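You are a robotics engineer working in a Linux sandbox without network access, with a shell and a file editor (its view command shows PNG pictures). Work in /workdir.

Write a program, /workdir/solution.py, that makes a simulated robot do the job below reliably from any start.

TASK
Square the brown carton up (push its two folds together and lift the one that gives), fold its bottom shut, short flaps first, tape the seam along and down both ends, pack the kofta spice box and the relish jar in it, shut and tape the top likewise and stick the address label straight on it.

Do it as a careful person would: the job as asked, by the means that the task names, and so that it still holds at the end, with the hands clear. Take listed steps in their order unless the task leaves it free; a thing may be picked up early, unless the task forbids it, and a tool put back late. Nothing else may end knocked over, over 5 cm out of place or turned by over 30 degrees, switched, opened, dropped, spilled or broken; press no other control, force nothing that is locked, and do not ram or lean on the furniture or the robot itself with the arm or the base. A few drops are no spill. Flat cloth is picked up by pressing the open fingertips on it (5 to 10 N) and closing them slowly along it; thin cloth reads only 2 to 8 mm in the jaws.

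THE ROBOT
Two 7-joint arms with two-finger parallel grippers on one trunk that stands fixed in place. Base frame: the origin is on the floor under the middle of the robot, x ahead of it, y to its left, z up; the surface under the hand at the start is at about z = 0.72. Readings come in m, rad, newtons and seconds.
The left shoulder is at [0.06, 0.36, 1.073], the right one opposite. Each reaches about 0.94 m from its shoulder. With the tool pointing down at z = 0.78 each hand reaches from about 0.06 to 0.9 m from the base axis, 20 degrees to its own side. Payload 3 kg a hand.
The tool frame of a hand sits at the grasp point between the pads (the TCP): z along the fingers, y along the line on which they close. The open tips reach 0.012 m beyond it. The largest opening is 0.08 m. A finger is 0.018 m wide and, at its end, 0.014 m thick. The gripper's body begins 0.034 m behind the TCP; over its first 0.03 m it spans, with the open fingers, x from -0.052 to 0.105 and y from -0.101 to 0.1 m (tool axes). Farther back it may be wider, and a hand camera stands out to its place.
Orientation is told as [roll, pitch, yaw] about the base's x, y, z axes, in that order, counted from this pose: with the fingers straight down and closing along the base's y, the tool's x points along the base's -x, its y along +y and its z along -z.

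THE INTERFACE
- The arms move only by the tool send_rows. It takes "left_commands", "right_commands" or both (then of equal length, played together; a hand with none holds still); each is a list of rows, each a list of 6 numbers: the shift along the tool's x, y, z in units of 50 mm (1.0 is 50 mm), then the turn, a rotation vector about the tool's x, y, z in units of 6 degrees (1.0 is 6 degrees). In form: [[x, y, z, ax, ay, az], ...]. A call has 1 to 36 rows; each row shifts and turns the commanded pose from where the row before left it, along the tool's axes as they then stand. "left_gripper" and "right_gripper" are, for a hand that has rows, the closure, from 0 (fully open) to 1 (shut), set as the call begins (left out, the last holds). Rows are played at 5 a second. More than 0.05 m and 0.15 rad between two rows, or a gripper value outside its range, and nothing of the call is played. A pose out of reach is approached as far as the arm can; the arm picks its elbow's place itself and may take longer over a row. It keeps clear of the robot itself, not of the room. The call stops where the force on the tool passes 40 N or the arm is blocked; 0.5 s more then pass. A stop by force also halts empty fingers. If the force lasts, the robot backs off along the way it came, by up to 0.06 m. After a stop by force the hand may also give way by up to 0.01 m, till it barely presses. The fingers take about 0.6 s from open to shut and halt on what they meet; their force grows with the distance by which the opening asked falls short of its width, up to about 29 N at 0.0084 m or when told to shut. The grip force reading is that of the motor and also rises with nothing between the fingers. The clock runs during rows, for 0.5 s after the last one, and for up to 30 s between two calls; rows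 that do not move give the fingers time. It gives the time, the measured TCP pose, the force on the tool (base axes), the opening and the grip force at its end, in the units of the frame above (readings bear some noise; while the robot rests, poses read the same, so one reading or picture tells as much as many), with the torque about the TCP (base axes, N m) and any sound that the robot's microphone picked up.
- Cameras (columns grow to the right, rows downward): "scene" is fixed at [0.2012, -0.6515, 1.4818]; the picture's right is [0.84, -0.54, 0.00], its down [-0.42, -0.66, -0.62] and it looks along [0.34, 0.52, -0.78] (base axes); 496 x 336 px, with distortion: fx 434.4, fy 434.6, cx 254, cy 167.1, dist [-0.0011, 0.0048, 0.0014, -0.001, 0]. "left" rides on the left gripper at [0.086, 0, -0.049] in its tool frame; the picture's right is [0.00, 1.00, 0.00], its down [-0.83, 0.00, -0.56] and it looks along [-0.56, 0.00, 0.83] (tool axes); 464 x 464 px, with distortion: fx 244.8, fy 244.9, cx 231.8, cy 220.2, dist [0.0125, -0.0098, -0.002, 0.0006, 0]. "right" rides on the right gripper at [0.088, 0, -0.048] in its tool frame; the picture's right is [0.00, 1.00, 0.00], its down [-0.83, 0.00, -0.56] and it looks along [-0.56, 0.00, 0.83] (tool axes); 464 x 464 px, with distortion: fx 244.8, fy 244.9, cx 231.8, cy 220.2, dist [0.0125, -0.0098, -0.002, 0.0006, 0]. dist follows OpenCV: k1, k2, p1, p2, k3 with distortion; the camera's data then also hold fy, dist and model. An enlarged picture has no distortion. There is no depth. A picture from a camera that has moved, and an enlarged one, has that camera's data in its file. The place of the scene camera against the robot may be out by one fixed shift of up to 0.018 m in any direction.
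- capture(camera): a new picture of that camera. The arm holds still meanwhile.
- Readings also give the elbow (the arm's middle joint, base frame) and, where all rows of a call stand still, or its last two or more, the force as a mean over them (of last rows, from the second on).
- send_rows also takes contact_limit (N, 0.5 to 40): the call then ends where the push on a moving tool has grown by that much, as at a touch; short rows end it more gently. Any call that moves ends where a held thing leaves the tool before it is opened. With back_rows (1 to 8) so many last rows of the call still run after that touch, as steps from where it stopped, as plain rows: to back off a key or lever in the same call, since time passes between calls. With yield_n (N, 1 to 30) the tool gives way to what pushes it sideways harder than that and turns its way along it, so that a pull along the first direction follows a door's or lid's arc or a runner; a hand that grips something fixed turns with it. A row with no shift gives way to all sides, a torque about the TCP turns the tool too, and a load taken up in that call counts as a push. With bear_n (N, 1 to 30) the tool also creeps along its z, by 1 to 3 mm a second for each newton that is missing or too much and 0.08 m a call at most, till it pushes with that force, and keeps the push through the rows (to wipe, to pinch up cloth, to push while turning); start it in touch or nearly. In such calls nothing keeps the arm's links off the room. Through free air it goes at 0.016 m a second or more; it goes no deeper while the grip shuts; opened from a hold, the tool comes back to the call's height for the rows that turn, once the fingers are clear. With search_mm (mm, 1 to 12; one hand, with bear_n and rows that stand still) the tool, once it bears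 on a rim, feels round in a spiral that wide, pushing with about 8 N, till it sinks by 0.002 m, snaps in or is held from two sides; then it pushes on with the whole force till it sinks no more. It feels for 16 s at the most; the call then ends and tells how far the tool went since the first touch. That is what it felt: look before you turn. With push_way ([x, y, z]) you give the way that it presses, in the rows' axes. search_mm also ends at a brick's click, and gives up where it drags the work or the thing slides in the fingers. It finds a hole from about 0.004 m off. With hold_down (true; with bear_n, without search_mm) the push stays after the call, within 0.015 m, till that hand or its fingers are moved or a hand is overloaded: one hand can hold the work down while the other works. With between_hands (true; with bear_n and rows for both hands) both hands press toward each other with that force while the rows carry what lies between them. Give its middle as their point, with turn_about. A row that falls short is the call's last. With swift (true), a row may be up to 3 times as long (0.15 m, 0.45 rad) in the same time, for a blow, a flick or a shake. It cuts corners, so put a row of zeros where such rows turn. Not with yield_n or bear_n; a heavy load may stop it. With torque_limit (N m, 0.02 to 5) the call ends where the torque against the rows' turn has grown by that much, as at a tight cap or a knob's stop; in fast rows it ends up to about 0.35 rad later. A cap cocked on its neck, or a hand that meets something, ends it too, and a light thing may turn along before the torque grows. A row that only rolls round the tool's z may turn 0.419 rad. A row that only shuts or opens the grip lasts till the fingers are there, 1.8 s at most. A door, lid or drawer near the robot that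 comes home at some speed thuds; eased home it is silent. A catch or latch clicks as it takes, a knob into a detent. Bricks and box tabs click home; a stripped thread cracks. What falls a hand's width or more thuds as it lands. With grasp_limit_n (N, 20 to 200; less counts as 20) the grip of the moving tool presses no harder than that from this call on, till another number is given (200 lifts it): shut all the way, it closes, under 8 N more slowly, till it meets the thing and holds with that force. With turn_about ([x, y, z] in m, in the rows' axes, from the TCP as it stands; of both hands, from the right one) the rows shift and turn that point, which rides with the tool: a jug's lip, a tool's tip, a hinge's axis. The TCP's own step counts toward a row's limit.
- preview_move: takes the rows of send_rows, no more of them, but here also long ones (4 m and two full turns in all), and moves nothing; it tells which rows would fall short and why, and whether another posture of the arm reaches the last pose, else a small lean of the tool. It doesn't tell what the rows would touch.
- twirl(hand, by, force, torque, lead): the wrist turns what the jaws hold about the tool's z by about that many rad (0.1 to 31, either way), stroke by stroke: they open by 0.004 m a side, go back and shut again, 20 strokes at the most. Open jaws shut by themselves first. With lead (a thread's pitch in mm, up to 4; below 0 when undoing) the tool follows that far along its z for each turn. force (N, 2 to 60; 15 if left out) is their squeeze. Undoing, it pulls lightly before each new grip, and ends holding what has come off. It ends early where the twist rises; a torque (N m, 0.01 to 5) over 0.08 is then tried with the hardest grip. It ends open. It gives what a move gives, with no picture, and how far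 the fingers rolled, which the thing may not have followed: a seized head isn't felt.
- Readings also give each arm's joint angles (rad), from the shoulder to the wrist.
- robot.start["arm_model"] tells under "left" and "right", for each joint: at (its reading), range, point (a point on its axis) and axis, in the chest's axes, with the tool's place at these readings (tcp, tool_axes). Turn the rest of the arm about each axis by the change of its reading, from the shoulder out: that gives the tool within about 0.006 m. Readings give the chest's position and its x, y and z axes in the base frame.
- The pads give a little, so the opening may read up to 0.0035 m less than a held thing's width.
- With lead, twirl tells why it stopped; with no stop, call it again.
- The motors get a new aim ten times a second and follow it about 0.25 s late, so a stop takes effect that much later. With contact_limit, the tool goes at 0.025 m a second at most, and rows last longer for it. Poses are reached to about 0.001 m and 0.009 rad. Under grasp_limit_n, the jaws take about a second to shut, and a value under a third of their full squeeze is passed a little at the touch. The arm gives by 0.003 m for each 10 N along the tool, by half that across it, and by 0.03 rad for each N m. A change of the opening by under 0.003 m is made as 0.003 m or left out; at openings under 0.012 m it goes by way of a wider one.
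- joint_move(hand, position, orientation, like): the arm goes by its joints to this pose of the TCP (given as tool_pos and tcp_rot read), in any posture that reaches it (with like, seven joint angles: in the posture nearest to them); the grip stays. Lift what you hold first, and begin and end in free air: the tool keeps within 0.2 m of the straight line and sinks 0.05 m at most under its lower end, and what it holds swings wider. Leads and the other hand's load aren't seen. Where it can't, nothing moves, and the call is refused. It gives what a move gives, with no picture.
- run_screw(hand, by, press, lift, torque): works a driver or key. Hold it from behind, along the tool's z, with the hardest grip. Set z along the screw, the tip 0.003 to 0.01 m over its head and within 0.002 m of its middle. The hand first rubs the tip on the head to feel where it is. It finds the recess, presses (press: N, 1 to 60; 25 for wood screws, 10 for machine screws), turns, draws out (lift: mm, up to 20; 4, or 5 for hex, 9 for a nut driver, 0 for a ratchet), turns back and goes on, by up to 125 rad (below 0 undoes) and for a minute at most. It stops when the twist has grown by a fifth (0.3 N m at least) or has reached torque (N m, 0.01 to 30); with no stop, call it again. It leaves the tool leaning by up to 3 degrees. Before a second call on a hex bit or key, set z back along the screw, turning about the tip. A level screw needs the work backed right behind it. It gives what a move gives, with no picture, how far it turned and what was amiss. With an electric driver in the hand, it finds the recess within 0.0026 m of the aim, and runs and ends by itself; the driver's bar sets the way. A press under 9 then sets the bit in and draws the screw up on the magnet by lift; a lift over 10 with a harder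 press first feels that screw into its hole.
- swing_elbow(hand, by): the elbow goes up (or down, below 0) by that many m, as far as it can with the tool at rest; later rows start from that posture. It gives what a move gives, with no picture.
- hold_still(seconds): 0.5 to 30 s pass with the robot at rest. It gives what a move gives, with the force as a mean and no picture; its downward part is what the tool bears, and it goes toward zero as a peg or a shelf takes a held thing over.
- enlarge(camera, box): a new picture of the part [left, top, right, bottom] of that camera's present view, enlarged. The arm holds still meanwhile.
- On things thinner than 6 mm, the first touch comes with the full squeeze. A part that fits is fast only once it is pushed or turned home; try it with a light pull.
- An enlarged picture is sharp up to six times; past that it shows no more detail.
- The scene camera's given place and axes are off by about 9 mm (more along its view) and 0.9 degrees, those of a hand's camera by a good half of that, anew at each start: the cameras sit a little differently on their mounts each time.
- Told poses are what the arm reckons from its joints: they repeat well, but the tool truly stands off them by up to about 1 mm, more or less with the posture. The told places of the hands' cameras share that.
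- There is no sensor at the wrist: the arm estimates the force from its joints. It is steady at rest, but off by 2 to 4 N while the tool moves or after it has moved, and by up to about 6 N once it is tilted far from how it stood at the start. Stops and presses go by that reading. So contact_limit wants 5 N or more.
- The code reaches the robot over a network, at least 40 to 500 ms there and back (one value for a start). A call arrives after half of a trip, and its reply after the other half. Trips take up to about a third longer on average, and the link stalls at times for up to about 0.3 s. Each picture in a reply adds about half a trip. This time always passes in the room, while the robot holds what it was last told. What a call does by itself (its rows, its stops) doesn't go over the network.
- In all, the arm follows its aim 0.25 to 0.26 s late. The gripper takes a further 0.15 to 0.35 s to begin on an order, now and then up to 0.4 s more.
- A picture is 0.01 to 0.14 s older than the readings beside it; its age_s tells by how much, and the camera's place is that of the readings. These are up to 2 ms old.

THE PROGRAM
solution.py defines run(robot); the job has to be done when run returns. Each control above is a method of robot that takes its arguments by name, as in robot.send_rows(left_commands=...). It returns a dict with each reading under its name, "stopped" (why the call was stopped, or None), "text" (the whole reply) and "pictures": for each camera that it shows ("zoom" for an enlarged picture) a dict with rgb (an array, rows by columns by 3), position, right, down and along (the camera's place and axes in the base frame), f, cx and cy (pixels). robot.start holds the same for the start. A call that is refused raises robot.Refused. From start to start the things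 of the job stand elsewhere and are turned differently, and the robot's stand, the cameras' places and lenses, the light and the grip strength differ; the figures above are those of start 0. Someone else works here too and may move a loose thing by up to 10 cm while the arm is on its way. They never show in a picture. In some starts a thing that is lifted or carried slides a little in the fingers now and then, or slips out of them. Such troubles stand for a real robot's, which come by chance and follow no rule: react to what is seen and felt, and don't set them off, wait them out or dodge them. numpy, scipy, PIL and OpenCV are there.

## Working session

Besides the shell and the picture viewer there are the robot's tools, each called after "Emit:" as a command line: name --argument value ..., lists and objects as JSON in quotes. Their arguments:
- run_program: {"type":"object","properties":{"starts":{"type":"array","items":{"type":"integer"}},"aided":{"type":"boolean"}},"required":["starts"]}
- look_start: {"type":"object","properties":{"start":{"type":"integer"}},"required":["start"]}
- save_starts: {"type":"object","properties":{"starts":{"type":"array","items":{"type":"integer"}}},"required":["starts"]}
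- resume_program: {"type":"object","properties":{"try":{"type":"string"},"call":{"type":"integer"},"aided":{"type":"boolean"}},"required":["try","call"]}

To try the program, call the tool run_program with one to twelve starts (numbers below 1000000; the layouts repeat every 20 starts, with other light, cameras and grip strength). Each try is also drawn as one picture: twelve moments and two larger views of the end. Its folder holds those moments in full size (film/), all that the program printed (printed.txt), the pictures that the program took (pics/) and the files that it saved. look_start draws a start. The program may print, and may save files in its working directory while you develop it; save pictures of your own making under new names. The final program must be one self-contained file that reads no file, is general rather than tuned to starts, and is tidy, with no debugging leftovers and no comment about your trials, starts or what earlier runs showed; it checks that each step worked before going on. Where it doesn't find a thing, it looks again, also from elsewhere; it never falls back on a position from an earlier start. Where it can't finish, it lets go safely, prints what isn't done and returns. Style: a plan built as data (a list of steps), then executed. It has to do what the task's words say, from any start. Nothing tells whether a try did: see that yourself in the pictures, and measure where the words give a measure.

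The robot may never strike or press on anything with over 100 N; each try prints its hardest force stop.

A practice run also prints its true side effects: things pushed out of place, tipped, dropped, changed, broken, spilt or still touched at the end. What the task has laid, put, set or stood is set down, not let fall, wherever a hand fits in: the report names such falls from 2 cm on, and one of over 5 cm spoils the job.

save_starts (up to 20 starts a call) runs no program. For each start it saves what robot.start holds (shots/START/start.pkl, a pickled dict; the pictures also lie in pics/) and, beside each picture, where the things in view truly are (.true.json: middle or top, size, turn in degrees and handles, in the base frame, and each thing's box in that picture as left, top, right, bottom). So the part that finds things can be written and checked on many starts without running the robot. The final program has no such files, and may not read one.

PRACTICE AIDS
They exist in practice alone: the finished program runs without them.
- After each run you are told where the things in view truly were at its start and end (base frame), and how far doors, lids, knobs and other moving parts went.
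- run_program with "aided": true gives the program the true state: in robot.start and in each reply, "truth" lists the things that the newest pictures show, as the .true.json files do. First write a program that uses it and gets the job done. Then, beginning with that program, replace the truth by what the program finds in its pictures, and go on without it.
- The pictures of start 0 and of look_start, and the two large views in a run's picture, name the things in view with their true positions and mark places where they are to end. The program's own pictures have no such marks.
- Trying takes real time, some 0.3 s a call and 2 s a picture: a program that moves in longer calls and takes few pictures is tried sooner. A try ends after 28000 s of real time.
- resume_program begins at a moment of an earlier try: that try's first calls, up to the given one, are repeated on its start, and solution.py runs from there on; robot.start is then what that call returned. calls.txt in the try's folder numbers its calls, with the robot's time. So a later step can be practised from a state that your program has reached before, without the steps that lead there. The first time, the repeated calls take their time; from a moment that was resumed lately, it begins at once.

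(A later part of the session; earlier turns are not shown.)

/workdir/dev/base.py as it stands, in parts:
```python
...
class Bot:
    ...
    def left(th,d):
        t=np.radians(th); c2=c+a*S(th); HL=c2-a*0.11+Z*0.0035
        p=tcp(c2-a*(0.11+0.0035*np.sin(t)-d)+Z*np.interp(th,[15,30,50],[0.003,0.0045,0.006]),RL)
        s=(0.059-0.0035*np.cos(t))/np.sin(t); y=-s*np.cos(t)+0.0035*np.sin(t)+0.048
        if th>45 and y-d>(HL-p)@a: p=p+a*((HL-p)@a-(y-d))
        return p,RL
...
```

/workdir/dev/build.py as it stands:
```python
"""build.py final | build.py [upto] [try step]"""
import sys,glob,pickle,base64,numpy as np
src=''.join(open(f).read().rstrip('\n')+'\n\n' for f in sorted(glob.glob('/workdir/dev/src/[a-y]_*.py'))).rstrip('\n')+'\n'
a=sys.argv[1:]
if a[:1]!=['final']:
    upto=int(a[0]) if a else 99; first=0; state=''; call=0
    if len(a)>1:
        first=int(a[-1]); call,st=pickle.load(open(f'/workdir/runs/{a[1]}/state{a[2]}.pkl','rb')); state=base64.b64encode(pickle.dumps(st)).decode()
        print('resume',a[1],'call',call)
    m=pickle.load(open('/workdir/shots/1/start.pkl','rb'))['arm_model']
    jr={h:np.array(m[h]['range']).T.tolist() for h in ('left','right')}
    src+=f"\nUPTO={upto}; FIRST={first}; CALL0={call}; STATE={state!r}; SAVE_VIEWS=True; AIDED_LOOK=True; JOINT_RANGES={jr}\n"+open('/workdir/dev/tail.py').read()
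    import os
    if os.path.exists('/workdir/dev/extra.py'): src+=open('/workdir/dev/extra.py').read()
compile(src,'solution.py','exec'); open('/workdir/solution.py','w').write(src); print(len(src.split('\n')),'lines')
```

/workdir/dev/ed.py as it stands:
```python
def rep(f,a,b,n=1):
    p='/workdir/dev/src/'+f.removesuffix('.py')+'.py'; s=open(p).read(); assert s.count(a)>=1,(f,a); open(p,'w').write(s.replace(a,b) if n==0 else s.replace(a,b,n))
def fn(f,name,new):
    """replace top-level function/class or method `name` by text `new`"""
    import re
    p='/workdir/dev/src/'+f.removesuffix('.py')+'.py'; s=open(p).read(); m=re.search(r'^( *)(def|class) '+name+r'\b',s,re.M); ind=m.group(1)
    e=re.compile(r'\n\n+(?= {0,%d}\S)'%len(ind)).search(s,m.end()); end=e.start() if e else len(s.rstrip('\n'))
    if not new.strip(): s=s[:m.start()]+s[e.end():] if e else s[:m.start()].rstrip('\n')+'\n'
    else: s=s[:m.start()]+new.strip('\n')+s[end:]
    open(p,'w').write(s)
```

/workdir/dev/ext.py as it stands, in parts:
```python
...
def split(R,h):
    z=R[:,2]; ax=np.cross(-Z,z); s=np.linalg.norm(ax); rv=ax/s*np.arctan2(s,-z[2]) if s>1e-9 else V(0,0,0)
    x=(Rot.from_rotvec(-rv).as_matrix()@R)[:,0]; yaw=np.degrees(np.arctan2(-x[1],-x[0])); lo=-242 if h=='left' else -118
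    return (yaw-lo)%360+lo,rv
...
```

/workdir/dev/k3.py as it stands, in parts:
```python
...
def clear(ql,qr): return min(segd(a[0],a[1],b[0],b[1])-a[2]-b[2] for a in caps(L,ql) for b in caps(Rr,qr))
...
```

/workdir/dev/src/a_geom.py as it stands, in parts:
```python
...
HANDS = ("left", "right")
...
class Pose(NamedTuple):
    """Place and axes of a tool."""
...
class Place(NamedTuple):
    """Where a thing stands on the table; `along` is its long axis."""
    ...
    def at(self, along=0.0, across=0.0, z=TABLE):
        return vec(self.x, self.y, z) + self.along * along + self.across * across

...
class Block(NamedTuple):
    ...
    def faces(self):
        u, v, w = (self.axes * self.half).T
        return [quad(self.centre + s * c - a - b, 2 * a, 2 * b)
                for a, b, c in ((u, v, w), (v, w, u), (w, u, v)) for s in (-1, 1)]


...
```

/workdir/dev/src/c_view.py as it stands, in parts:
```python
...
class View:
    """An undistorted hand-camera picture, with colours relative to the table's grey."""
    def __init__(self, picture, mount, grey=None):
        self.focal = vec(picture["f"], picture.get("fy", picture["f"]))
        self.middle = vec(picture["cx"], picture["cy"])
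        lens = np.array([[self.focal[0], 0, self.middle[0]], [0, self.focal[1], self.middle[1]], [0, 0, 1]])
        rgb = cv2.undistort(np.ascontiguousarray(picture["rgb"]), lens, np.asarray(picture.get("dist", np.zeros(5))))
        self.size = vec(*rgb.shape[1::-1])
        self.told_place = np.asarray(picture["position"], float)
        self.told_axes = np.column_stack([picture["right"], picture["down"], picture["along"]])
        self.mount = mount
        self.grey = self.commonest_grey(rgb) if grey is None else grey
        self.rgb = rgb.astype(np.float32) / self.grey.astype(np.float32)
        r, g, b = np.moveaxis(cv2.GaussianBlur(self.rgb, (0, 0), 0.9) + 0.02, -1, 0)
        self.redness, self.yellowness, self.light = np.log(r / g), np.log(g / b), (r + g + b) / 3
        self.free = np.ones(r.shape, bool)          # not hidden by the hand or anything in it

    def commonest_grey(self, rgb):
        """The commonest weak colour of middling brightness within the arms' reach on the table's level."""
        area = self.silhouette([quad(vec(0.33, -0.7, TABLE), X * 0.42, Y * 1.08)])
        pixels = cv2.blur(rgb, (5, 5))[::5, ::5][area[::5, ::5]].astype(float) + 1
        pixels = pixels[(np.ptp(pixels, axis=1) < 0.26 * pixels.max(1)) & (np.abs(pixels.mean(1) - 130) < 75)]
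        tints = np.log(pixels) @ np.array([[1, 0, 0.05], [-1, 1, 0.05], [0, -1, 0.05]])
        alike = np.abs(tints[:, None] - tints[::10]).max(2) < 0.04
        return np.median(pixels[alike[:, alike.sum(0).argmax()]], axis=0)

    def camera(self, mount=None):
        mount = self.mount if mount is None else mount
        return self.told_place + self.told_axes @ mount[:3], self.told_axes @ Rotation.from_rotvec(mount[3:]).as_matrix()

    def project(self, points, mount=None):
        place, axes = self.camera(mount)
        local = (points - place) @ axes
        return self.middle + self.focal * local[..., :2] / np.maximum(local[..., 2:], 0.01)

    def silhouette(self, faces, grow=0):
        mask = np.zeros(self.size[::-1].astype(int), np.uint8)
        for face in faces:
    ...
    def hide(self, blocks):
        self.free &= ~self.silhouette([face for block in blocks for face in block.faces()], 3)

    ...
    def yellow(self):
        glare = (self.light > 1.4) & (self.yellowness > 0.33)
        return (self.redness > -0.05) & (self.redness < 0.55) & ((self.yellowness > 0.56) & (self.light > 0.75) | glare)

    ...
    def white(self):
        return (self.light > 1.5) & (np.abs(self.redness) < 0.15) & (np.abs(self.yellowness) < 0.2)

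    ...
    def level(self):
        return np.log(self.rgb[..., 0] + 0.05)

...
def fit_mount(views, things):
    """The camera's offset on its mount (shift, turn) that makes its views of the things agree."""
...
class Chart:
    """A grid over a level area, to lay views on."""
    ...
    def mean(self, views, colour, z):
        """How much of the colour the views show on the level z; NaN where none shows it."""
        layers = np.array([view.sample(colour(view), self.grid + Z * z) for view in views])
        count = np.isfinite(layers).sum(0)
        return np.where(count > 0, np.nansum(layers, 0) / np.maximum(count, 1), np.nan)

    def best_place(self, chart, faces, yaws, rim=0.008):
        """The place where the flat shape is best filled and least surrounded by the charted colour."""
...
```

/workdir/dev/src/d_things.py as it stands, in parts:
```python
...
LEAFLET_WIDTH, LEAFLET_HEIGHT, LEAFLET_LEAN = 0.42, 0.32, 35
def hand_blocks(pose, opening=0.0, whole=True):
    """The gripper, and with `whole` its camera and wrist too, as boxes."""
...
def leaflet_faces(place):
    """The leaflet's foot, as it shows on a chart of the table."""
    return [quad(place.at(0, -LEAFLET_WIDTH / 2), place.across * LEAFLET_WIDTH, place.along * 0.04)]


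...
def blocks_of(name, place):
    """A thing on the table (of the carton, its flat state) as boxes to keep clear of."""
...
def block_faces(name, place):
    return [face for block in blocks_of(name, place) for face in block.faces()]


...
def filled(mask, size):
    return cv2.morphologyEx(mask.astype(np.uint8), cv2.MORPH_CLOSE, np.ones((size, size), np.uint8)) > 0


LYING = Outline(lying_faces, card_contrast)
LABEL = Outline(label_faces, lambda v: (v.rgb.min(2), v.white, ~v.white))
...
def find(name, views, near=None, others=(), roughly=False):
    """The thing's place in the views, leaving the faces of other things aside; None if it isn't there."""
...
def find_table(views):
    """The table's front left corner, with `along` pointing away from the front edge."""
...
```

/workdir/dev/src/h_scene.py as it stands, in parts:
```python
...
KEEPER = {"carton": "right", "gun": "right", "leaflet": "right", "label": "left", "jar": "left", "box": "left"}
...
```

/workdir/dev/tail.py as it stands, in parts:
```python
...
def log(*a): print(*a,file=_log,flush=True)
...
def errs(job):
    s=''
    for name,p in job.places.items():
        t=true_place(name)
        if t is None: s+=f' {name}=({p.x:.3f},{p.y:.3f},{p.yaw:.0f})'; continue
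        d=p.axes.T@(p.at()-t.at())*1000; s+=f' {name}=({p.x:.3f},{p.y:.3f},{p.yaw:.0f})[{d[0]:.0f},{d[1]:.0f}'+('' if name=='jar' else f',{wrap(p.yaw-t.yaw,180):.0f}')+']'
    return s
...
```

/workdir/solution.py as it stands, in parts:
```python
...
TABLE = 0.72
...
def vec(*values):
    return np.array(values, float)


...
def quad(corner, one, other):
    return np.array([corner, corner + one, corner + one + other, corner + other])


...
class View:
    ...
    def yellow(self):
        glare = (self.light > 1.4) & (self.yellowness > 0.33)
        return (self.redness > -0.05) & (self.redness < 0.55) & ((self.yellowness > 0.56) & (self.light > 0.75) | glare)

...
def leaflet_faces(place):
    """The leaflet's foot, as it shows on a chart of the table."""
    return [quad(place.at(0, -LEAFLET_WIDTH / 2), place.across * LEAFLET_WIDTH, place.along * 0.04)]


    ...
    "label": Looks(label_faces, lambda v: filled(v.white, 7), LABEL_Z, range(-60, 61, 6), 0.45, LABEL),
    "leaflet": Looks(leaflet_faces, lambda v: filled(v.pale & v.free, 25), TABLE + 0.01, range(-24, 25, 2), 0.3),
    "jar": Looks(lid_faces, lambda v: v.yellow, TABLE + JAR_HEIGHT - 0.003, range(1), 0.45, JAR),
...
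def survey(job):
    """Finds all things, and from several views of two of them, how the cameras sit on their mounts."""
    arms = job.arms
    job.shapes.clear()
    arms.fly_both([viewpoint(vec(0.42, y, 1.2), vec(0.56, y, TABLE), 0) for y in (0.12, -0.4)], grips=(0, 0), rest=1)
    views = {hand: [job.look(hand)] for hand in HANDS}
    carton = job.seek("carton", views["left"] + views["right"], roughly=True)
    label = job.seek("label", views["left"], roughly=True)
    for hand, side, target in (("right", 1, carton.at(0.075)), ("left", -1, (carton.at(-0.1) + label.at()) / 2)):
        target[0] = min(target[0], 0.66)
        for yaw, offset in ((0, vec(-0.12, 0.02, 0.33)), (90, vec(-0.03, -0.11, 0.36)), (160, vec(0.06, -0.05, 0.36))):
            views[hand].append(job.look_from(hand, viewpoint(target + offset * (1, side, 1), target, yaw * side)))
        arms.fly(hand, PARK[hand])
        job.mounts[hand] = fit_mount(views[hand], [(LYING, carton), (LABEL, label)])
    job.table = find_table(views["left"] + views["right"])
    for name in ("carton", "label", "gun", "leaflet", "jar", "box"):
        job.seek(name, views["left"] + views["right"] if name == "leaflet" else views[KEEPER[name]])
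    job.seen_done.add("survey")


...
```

View /tmp/m.png

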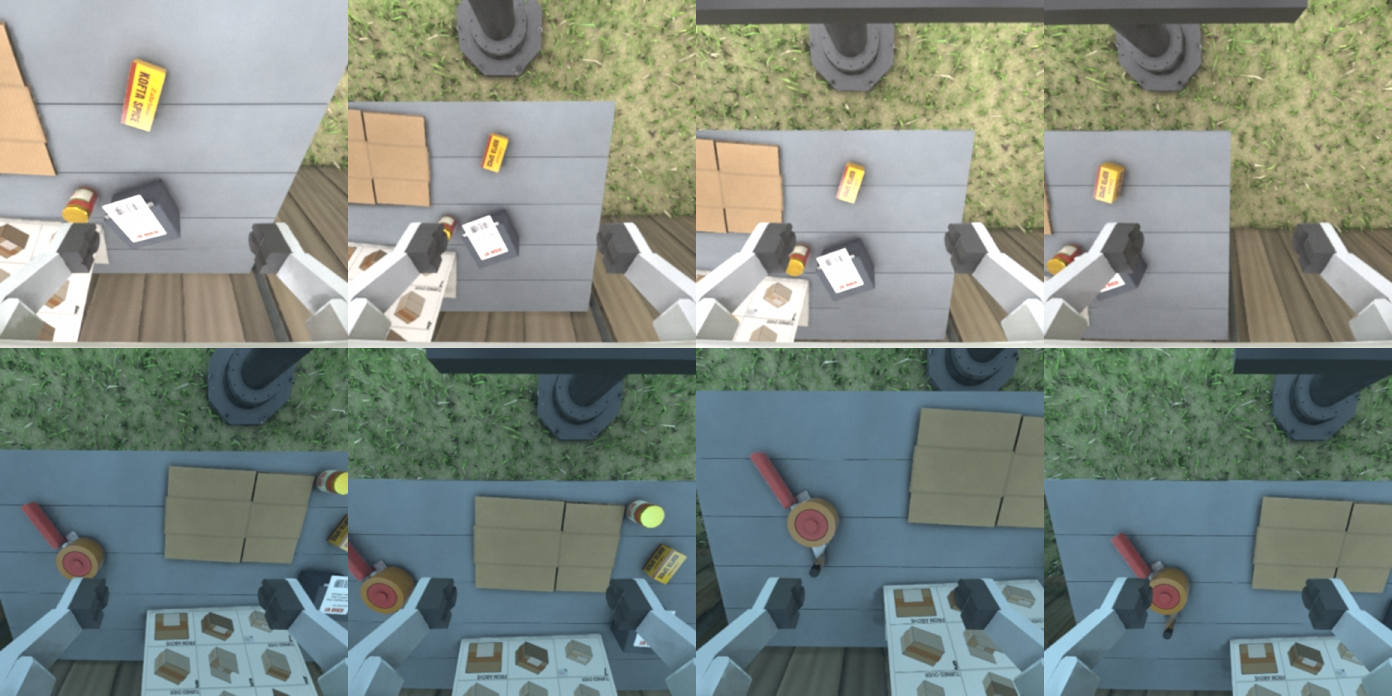

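```bash
cd /workdir/dev; cat > /tmp/e.py <<'E'
from ed import *
rep('c_view','''        self.rgb = rgb.astype(np.float32) / self.grey.astype(np.float32)
''','''        self.rgb = self.relative(rgb)
''')
s=open('src/c_view.py').read()
a=s.index('    def commonest_grey'); b=s.index('    def camera(self')
s=s[:a]+'''    def commonest_grey(self, rgb):
        """The commonest of the cooler colours within the arms' reach on the table's level."""
        area = self.silhouette([quad(vec(0.33, -0.7, TABLE), X * 0.42, Y * 1.08)])
        pixels = cv2.blur(rgb, (5, 5))[::5, ::5][area[::5, ::5]].astype(float) + 1
        warmth = np.log(pixels[:, 0] / pixels[:, 2])
        pixels = pixels[warmth < np.percentile(warmth, 20) + 0.15]
        tints = np.log(pixels) @ np.array([[1, 0, 0.05], [-1, 1, 0.05], [0, -1, 0.05]])
        alike = np.abs(tints[:, None] - tints[::10]).max(2) < 0.04
        return np.median(pixels[alike[:, alike.sum(0).argmax()]], axis=0)

    def relative(self, rgb):
        """The colours against the grey; an overexposed channel is made up from the others, as for white or warm things."""
        r, g, b = np.moveaxis(rgb / self.grey, -1, 0)
        full_r, full_g, full_b = np.moveaxis(rgb > 251, -1, 0)
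        b = np.where(full_b, np.maximum(b, np.maximum(r, g)), b)
        g = np.where(full_g, np.maximum(g, np.maximum(b, 0.8 * r)), g)
        r = np.where(full_r, np.maximum(r, g * np.clip(g / (b + 0.02), 1, 1.5) ** 0.7), r)
        return np.dstack([r, g, b]).astype(np.float32)

'''+s[b:]
s=s.replace('''        return (self.light > 1.5) & (np.abs''','''        return (self.light > min(1.5, 240 / self.grey.mean())) & (np.abs''')
open('src/c_view.py','w').write(s)
E
export PYTHONPATH=.:$PYTHONPATH; python /tmp/e.py; cp /workdir/solution.py /tmp/old.py; python build.py final; cp /workdir/solution.py /tmp/new.py; cp final_110.txt /workdir/solution.py
cat > /tmp/g.py <<'E'
import sys,glob,json,os,re,numpy as np,cv2
O={};N={}
exec(open('/tmp/old.py').read(),O); exec(open('/tmp/new.py').read(),N)
def load(M,f,grey=None):
    p=json.load(open(f[:-4]+'.json')); p['rgb']=cv2.imread(f)[...,::-1].copy(); return M['View'](p,np.zeros(6),grey)
seen={}
for d in sorted(glob.glob('/workdir/runs/*_start*')):
    if os.path.exists(d+'/pics/002_left.png') and os.path.exists(d+'/pics/003_right.png') and abs(json.load(open(d+'/pics/002_left.json'))['position'][2]-1.2)<.06: seen[int(d.split('start')[1])]=d
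print(len(seen))
for s,d in sorted(seen.items()):
    for f in ('002_left','003_right'):
        a,b=load(O,f'{d}/pics/{f}.png').grey,load(N,f'{d}/pics/{f}.png').grey
        if np.abs(a-b).max()>2 or b.mean()>150: print(s,f,a,b)
E
python /tmp/g.py
```

```text
2018 lines
103
15 002_left [149. 157. 157.] [149. 157. 157.]
21 002_left [155. 159. 161.] [155. 159. 161.]
107 002_left [156. 160. 158.] [156. 160. 158.]
228 002_left [156. 159. 163.] [156. 159. 163.]
232 002_left [170. 175. 181.] [171. 175. 181.]
235 003_right [114. 120. 103.] [ 90. 118. 134.]
```

```bash
cd /workdir/dev; nproc; cat > cast.py <<'E'
"""cast.py file [n]: replay recorded surveys with other exposure / colour cast"""
import sys,glob,json,os,re,numpy as np,cv2
from multiprocessing import Pool
cv2.setNumThreads(1)
exec(open(sys.argv[1]).read())
CASTS={'same':None,'bright':(180,186,192),'dark':(52,49,46),'cyan':(85,115,135),'orange':(150,115,95),'brcyan':(130,165,190),'brorange':(190,150,125)}
def pic(f):
    p=json.load(open(f[:-4]+'.json')); p['rgb']=cv2.imread(f)[...,::-1].copy(); return p
def one(arg):
    d,cast=arg
    fs=[f for f in glob.glob(d+'/pics/*.png') if 'scene' not in f and not os.path.basename(f).startswith('000')]
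    fs.sort(key=lambda f:int(os.path.basename(f).split('_')[0])); fs=fs[:8]
    if ''.join(f.split('_')[-1][0] for f in fs)!='lrrrrlll': return None
    views={h:[] for h in HANDS}; gain={}; greys=dict.fromkeys(HANDS)
    for f in fs:
        h='left' if f.endswith('left.png') else 'right'; p=pic(f)
        if h not in gain: gain[h]=np.ones(3) if CASTS[cast] is None else np.array(CASTS[cast])/View(p,np.zeros(6)).grey
        if CASTS[cast]: p['rgb']=np.clip(p['rgb']*gain[h]+np.random.normal(0,2,p['rgb'].shape),0,255).astype(np.uint8)
        v=View(p,np.zeros(6),greys[h]); greys[h]=v.grey
        Rc=np.column_stack([[0,1,0],[-.827,0,-.562],[-.562,0,.827]]); R=v.told_axes@Rc.T
        v.hide(hand_blocks(Pose(v.told_place-R@vec(.087,0,-.0485),R),.08,whole=False)); views[h].append(v)
    out={}; shapes={}
    def seek(name,vs,roughly=False):
        others=[face for n,s in shapes.items() if n!=name for b in s for face in b.faces()]
        p=find(name,vs,None,others,roughly)
        if p is not None: shapes[name]=blocks_of(name,p)
        return p
    c=seek('carton',[views['left'][0],views['right'][0]],True); l=seek('label',views['left'][:1],True)
    if c is None or l is None: return {'rough':None,'c':c is None,'l':l is None}
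    for h in HANDS: fit_mount(views[h],[(LYING,c),(LABEL,l)])
    out['table']=find_table(views['left']+views['right'])
    for n in ("carton", "label", "gun", "leaflet", "jar", "box"):
        out[n]=seek(n,views['left']+views['right'] if n=='leaflet' else views[KEEPER[n]])
    return {k:None if v is None else tuple(v) for k,v in out.items()}
if __name__=='__main__':
    ds=sorted(glob.glob('/workdir/runs/11[01]_start*'))[:int(sys.argv[2]) if len(sys.argv)>2 else 99]
    jobs=[(d,c) for d in ds for c in CASTS]
    res=dict(zip(jobs,Pool(os.cpu_count()).map(one,jobs,1)))
    for c in CASTS:
        line=[]; errs={}
        for d in ds:
            a,b=res[d,'same'],res[d,c]
            if a is None: continue
            if 'rough' in b: line.append(f"{d[-3:]}:rough{'c'*b['c']}{'l'*b['l']}"); continue
            for n in b:
                if b[n] is None:
                    if a.get(n) is not None or c=='same': line.append(f'{d[-3:]}:{n} none')
                elif a.get(n) is not None:
                    e=np.hypot(a[n][0]-b[n][0],a[n][1]-b[n][1])*1000; y=abs((a[n][2]-b[n][2]+90)%180-90)*(n!='jar')
                    errs.setdefault(n,[]).append(e)
                    if e>(25 if n in('leaflet','table') else 4) or y>(5 if n in ('leaflet','box') else 2): line.append(f'{d[-3:]}:{n} {e:.0f}mm {y:.0f}d')
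        print(c,{n:round(float(np.median(e)),1) for n,e in errs.items()},line)
E
time python cast.py /tmp/new.py
```

```text
2
same {'table': 0.0, 'carton': 0.0, 'label': 0.0, 'gun': 0.0, 'leaflet': 0.0, 'jar': 0.0, 'box': 0.0} ['228:jar none']
bright {'table': 0.0, 'carton': 0.1, 'label': 0.2, 'gun': 0.3, 'leaflet': 0.0, 'jar': 0.3, 'box': 0.4} ['224:leaflet 95mm 0d', '229:jar none', '233:jar none', '236:jar none']
dark {'table': 2.0, 'carton': 0.1, 'label': 0.2, 'gun': 0.5, 'leaflet': 0.0, 'jar': 0.3, 'box': 0.6} ['229:leaflet 131mm 10d']
cyan {'table': 0.0, 'carton': 0.1, 'label': 0.1, 'gun': 0.3, 'leaflet': 0.0, 'jar': 0.1, 'box': 0.2} []
orange {'table': 0.0, 'carton': 0.1, 'label': 0.1, 'gun': 0.3, 'leaflet': 0.0, 'jar': 0.1, 'box': 0.3} []
brcyan {'table': 0.0, 'carton': 0.1, 'label': 0.2, 'gun': 0.3, 'leaflet': 0.0, 'jar': 0.4, 'box': 0.3} []
brorange {'table': 0.0, 'carton': 0.1, 'label': 0.2, 'gun': 0.4, 'leaflet': 0.0, 'jar': 0.2, 'box': 0.3} ['223:box none']
real	6m58.704s
user	13m39.632s
sys	0m2.709s
```

```bash
cd /workdir/dev; cat > /tmp/j.py <<'E'
import sys; sys.argv=['x','/tmp/new.py']
__name__='x'
exec(open('cast.py').read())
rows=[]
for d,cast in (('110_start228','same'),('110_start229','bright'),('111_start233','bright'),('111_start236','bright')):
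    d='/workdir/runs/'+d
    fs=[f for f in glob.glob(d+'/pics/*left.png') if not os.path.basename(f).startswith('000')]
    fs.sort(key=lambda f:int(os.path.basename(f).split('_')[0])); fs=fs[:4]
    g=View(pic(fs[0]),np.zeros(6)).grey; gain=1 if cast=='same' else np.array(CASTS[cast])/g; row=[]
    for f in fs:
        p=pic(f); p['rgb']=np.clip(p['rgb']*gain,0,255).astype(np.uint8); v=View(p,np.zeros(6),g*gain)
        im=np.clip(v.rgb*v.grey,0,255).astype(np.uint8); e=v.yellow&~(cv2.erode(v.yellow.astype(np.uint8),np.ones((3,3)))>0); im[e]=(0,0,255); row.append(im[:330])
    rows.append(np.hstack(row))
cv2.imwrite('/tmp/m.png',cv2.resize(np.vstack(rows)[...,::-1],None,fx=.75,fy=.75,interpolation=cv2.INTER_AREA))
E
python /tmp/j.py
```

```text
(no output)
```

View /tmp/m.png

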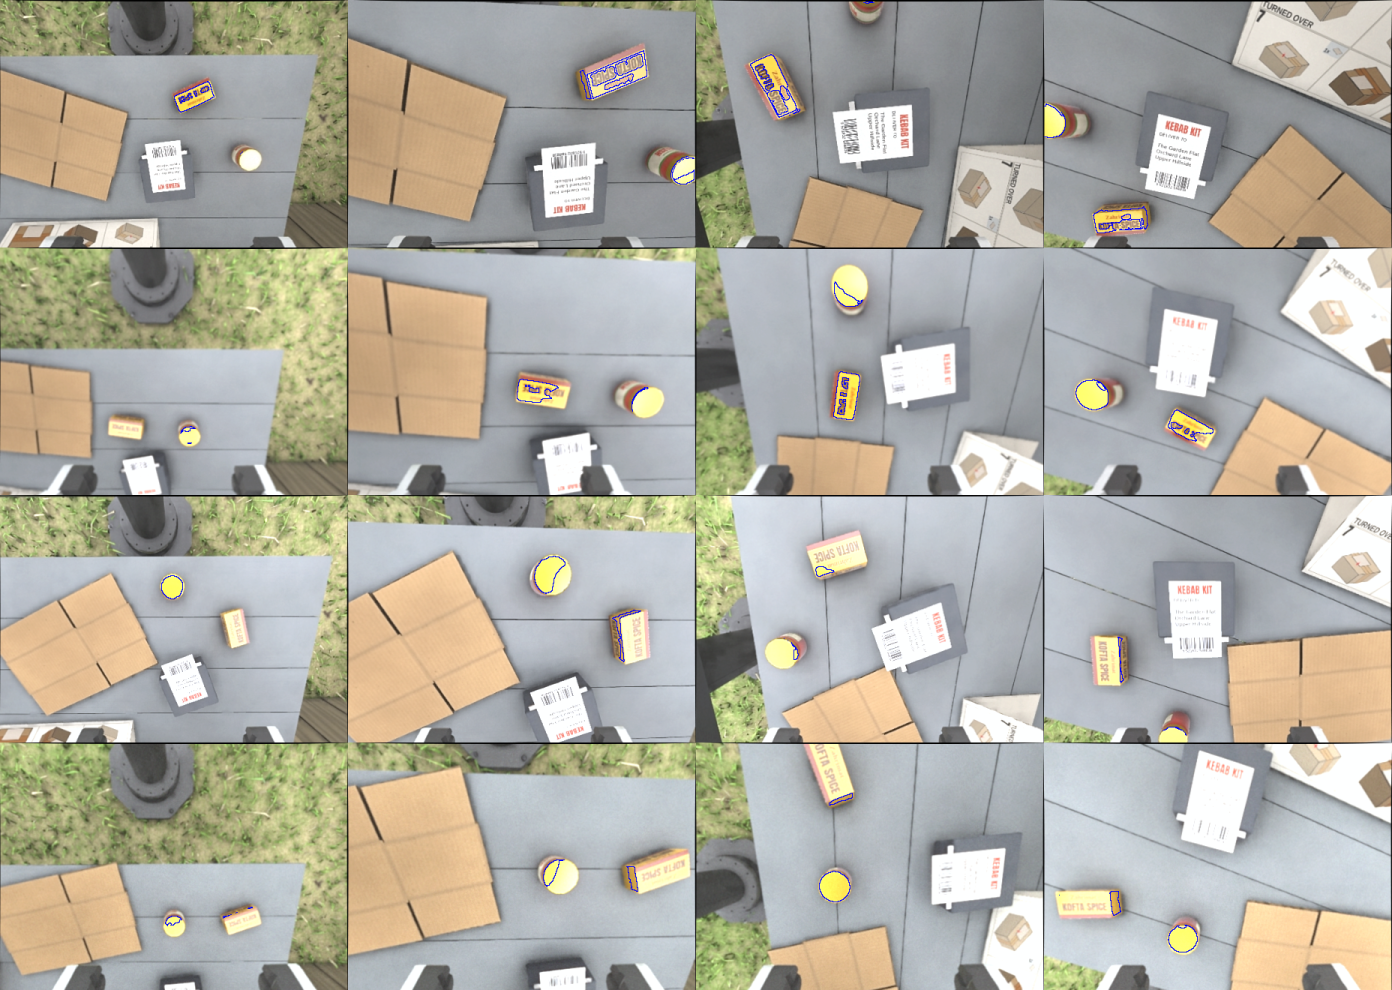

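```bash
cd /workdir/dev; cat > /tmp/j.py <<'E'
import sys; sys.argv=['x','/tmp/new.py']
__name__='x'
exec(open('cast.py').read())
rows=[]
for d,cast in (('110_start224','same'),('110_start224','bright'),('110_start229','same'),('110_start229','dark')):
    r=one(('/workdir/runs/'+d,cast)); print(d,cast,r['leaflet'])
    d='/workdir/runs/'+d
    fs=[f for f in glob.glob(d+'/pics/*t.png') if not os.path.basename(f).startswith('000')]
    fs.sort(key=lambda f:int(os.path.basename(f).split('_')[0])); fs=fs[:8]
    row=[]
    for f in [fs[k] for k in (1,2,3,4,6,7)]:
        g=View(pic(fs[int('right' in f)]),np.zeros(6)).grey; gain=1 if cast=='same' else np.array(CASTS[cast])/g
        p=pic(f); p['rgb']=np.clip(p['rgb']*gain,0,255).astype(np.uint8); v=View(p,np.zeros(6),g*gain)
        m=filled(v.pale,25)
        im=np.clip(v.rgb*130,0,255).astype(np.uint8); e=m&~(cv2.erode(m.astype(np.uint8),np.ones((5,5)))>0); im[e]=(0,0,255)
        im=np.ascontiguousarray(im); cv2.polylines(im,[np.int32(v.project(leaflet_faces(Place(*r['leaflet']))[0]))],True,(255,0,0),2); row.append(im)
    rows.append(np.hstack(row))
cv2.imwrite('/tmp/m.png',cv2.resize(np.vstack(rows)[...,::-1],None,fx=.5,fy=.5,interpolation=cv2.INTER_AREA))
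E
python /tmp/j.py; grep -n "leaflet" src/*.py | grep -v d_things
```

```text
110_start224 same (np.float64(0.8040000000000006), np.float64(-0.37999999999999945), -4)
110_start224 bright (np.float64(0.7140000000000005), np.float64(-0.3499999999999994), -4)
110_start229 same (np.float64(0.8280000000000006), np.float64(-0.2959999999999994), -8)
110_start229 dark (np.float64(0.9540000000000007), np.float64(-0.3319999999999994), 2)
src/a_geom.py:35:LABEL_ACROSS = 0.034                                     # its place on the lid, as on the leaflet
src/h_scene.py:4:KEEPER = {"carton": "right", "gun": "right", "leaflet": "right", "label": "left", "jar": "left", "box": "left"}
src/h_scene.py:170:    for name in ("carton", "label", "gun", "leaflet", "jar", "box"):
src/h_scene.py:171:        job.seek(name, views["left"] + views["right"] if name == "leaflet" else views[KEEPER[name]])
```

View /tmp/m.png

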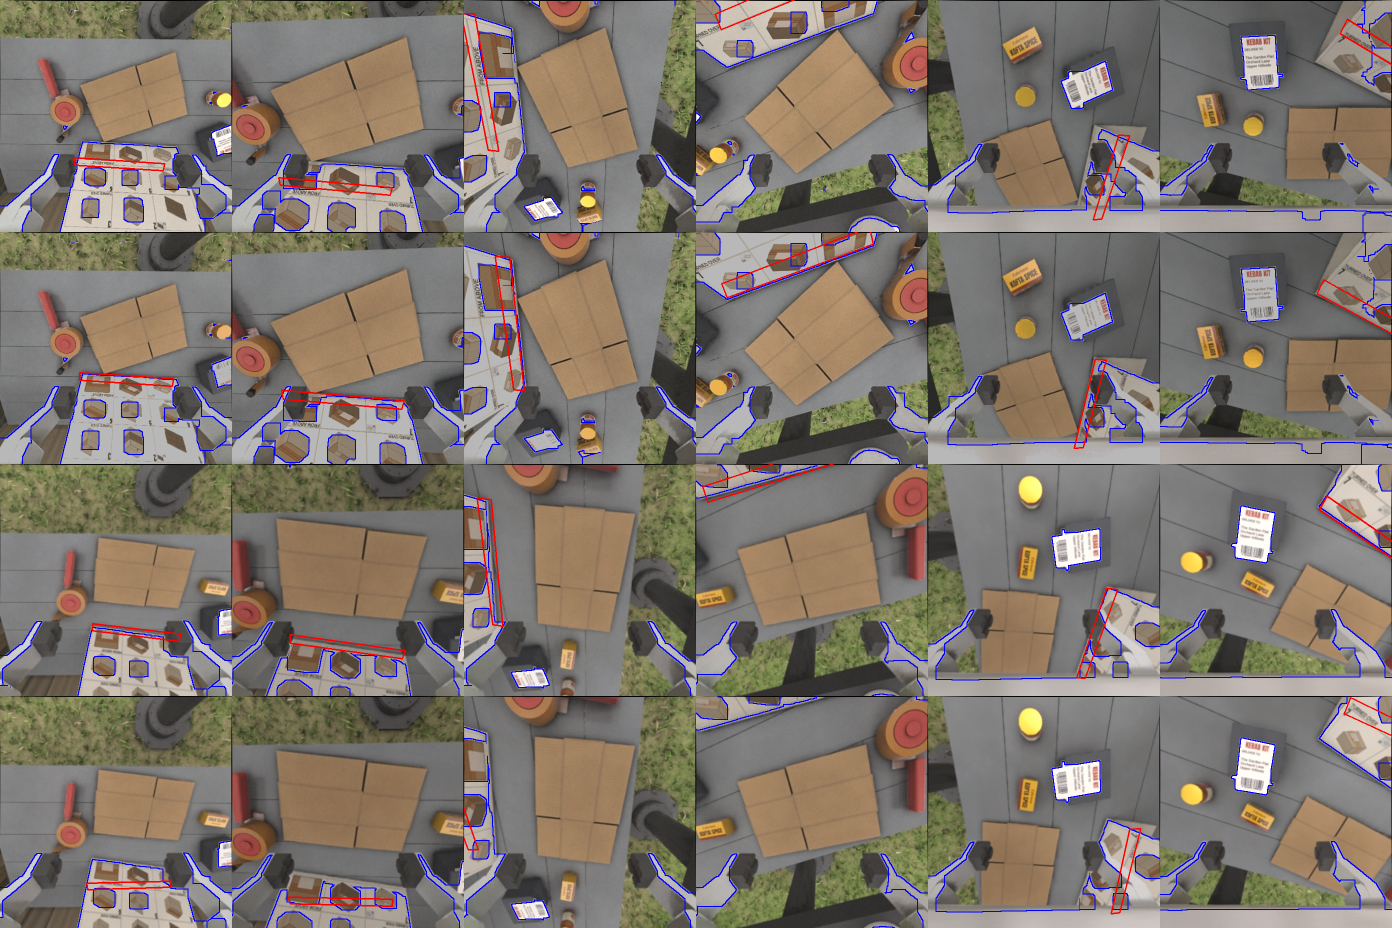

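```bash
cd /workdir/dev; cat > leaf.py <<'E'
import sys; sys.argv=['x','/tmp/new.py']
import pickle
__name__='x'
exec(open('cast.py').read())
def views_of(d,cast='same'):
    fs=[f for f in glob.glob(d+'/pics/*.png') if 'scene' not in f and not os.path.basename(f).startswith('000')]
    fs.sort(key=lambda f:int(os.path.basename(f).split('_')[0])); fs=fs[:8]
    if ''.join(f.split('_')[-1][0] for f in fs)!='lrrrrlll': return None
    views={h:[] for h in HANDS}; gain={}; greys=dict.fromkeys(HANDS)
    for f in fs:
        h='left' if f.endswith('left.png') else 'right'; p=pic(f)
        if h not in gain: gain[h]=np.ones(3) if CASTS[cast] is None else np.array(CASTS[cast])/View(p,np.zeros(6)).grey
        if CASTS[cast]: p['rgb']=np.clip(p['rgb']*gain[h]+np.random.normal(0,2,p['rgb'].shape),0,255).astype(np.uint8)
        v=View(p,np.zeros(6),greys[h]); greys[h]=v.grey
        Rc=np.column_stack([[0,1,0],[-.827,0,-.562],[-.562,0,.827]]); R=v.told_axes@Rc.T
        v.hide(hand_blocks(Pose(v.told_place-R@vec(.087,0,-.0485),R),.08,whole=False)); views[h].append(v)
    return views
def prep(d):
    views=views_of(d)
    if views is None: return None
    c=find('carton',[views['left'][0],views['right'][0]],roughly=True); l=find('label',views['left'][:1],roughly=True)
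    if c is None or l is None: return None
    m={h:fit_mount(views[h],[(LYING,c),(LABEL,l)]) for h in HANDS}
    out={n:find(n,views[KEEPER[n]]) for n in ('carton','label','gun')}; out['table']=find_table(views['left']+views['right'])
    return m,{k:tuple(v) for k,v in out.items() if v is not None}
def runs():
    seen={}
    for d in sorted(glob.glob('/workdir/runs/*_start*'),key=lambda d:int(os.path.basename(d).split('_')[0])):
        if os.path.exists(d+'/pics/002_left.png') and os.path.exists(d+'/pics/003_right.png') and abs(json.load(open(d+'/pics/002_left.json'))['position'][2]-1.2)<.06: seen[int(d.split('start')[1])]=d
    return seen
E
cat > /tmp/p.py <<'E'
exec(open('leaf.py').read())
import multiprocessing as mp
R=runs()
def w(k,q): q.put({d:prep(d) for d in list(R.values())[k::2]})
q=mp.Queue(); ps=[mp.Process(target=w,args=(k,q)) for k in (0,1)]; [p.start() for p in ps]
res={**q.get(),**q.get()}; pickle.dump({d:r for d,r in res.items() if r},open('/tmp/prep.pkl','wb')); print(len(res),sum(r is not None for r in res.values()))
E
time python /tmp/p.py
```

```text
103 97
real	5m10.243s
user	9m55.284s
sys	0m2.567s
```

```bash
cd /workdir/dev; cat > /tmp/p2.py <<'E'
exec(open('leaf.py').read())
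import multiprocessing as mp
P=pickle.load(open('/tmp/prep.pkl','rb'))
def faces(depth): return lambda place:[quad(place.at(0, -LEAFLET_WIDTH / 2), place.across * LEAFLET_WIDTH, place.along * depth)]
VAR={'old':(faces(.04),lambda v: filled(v.pale & v.free, 25)),
     'k61':(faces(.04),lambda v: filled(v.pale & v.free, 61)),
     'k61d12':(faces(.12),lambda v: filled(v.pale & v.free, 61)),
     'k81w':(faces(.1),lambda v: filled(v.pale & v.free, 81)&~v.table),
     }
def t(d):
    m,pl=P[d]; views=views_of(d)
    for h in HANDS:
        for v in views[h]: v.mount=m[h]
    others=[f for n in pl if n!='table' for f in block_faces(n,Place(*pl[n]))]; out={}
    for k,(fa,co) in VAR.items():
        chart=Chart((0.15,1.05),(-.95,.65),.006); col=chart.mean(views['left']+views['right'],lambda v:co(v)&~v.silhouette(others,1),TABLE+.01)
        p,s=chart.best_place(col,fa,range(-24,25,2)); T=Place(*pl['table']); q=(p.at()-T.at())@T.axes
        out[k]=(round(q[0]*1000),round(q[1]*1000),round(p.yaw-T.yaw),round(float(s),2))
    return out
def w(k,q): q.put({d:t(d) for d in list(P)[k::2]})
q=mp.Queue(); ps=[mp.Process(target=w,args=(k,q)) for k in (0,1)]; [p.start() for p in ps]
res={**q.get(),**q.get()}; pickle.dump(res,open('/tmp/leaf.pkl','wb'))
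for k in VAR:
    A=np.array([r[k] for r in res.values()]); print(k,'x',np.percentile(A[:,0],[0,5,50,95,100]),'y',np.percentile(A[:,1],[0,5,50,95,100]),'yaw',np.percentile(A[:,2],[0,5,50,95,100]),'score',np.percentile(A[:,3],[0,5,50]))
    bad=[]
    for lay in range(20):
        ds=[d for d in res if int(d.split('start')[1])%20==lay]; med=np.median([res[d]['k61d12'][:3] for d in ds],0)
        bad+=[(d.split('start')[1],tuple(int(x) for x in res[d][k][:3]-med)) for d in ds if (np.abs(res[d][k][:3]-med)>(18,25,4)).any()]
    print('  ',bad)
E
time python /tmp/p2.py
```

```text
old x [400.  408.  444.  549.6 706. ] y [-768.  -738.8 -648.  -568.  -562. ] yaw [-12. -10.   0.  12.  14.] score [0.3   0.378 0.5  ]
   [('201', (120, -16, 8)), ('82', (264, -6, -6)), ('224', (96, -12, 0)), ('225', (120, 0, 13)), ('49', (120, -36, 10)), ('98', (102, -6, 12)), ('238', (108, -4, 10))]
k61 x [400.  407.6 442.  468.  474. ] y [-762.  -743.6 -648.  -568.  -558. ] yaw [-10. -10.   0.  12.  14.] score [0.4  0.45 0.56]
   []
k61d12 x [396.  405.2 442.  465.6 468. ] y [-762.  -738.2 -646.  -562.  -562. ] yaw [-12. -10.   0.  12.  14.] score [0.47  0.508 0.59 ]
   [('7', (-6, 27, 0))]
k81w x [400. 408. 444. 476. 612.] y [-756.  -740.4 -650.  -567.2 -556. ] yaw [-10.   -8.4   0.   12.   12. ] score [0.43  0.496 0.57 ]
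   [('49', (186, -48, 0))]
real	0m36.307s
user	1m7.857s
sys	0m1.914s
```

```bash
cd /workdir/dev; cat > /tmp/e.py <<'E'
from ed import *
rep('d_things','filled(v.pale & v.free, 25), TABLE + 0.01, range(-24, 25, 2), 0.3)','filled(v.pale & v.free, 61), TABLE + 0.01, range(-24, 25, 2), 0.3)')
rep('d_things','place.across * LEAFLET_WIDTH, place.along * 0.04)','place.across * LEAFLET_WIDTH, place.along * 0.08)')
rep('c_view','''        glare = (self.light > 1.4) & (self.yellowness > 0.33)
''','''        glare = (self.light > 1.4) & (self.yellowness > 0.33) | self.overexposed[..., 1] & (self.yellowness > 0.12)
''')
rep('c_view','''        self.rgb = self.relative(rgb)
''','''        self.overexposed = rgb > 250
        self.rgb = self.relative(rgb)
''')
rep('c_view','np.moveaxis(rgb > 251, -1, 0)','np.moveaxis(self.overexposed, -1, 0)')
rep('h_scene','''    job.shapes.clear()
''','''    job.shapes.clear()
    job.greys = dict.fromkeys(HANDS)
''')
E
export PYTHONPATH=.:$PYTHONPATH; python /tmp/e.py; python build.py final; cp /workdir/solution.py /tmp/new.py; cp final_110.txt /workdir/solution.py; time python cast.py /tmp/new.py
```

```text
2020 lines
same {'table': 0.0, 'carton': 0.0, 'label': 0.0, 'gun': 0.0, 'leaflet': 0.0, 'jar': 0.0, 'box': 0.0} []
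bright {'table': 0.0, 'carton': 0.1, 'label': 0.2, 'gun': 0.2, 'leaflet': 0.0, 'jar': 0.4, 'box': 0.4} ['228:jar none']
dark {'table': 0.0, 'carton': 0.2, 'label': 0.2, 'gun': 0.6, 'leaflet': 0.0, 'jar': 0.3, 'box': 0.6} ['228:jar none', '238:leaflet 32mm 14d']
cyan {'table': 0.0, 'carton': 0.1, 'label': 0.1, 'gun': 0.2, 'leaflet': 0.0, 'jar': 0.1, 'box': 0.2} ['228:jar none']
orange {'table': 0.0, 'carton': 0.1, 'label': 0.1, 'gun': 0.2, 'leaflet': 0.0, 'jar': 0.1, 'box': 0.2} ['223:box none', '228:jar none']
brcyan {'table': 0.0, 'carton': 0.1, 'label': 0.2, 'gun': 0.2, 'leaflet': 0.0, 'jar': 0.3, 'box': 0.2} ['228:jar none']
brorange {'table': 0.0, 'carton': 0.1, 'label': 0.1, 'gun': 0.3, 'leaflet': 0.0, 'jar': 0.1, 'box': 0.3} ['223:box none', '228:jar none']
real	7m31.751s
user	14m44.554s
sys	0m0.918s
```

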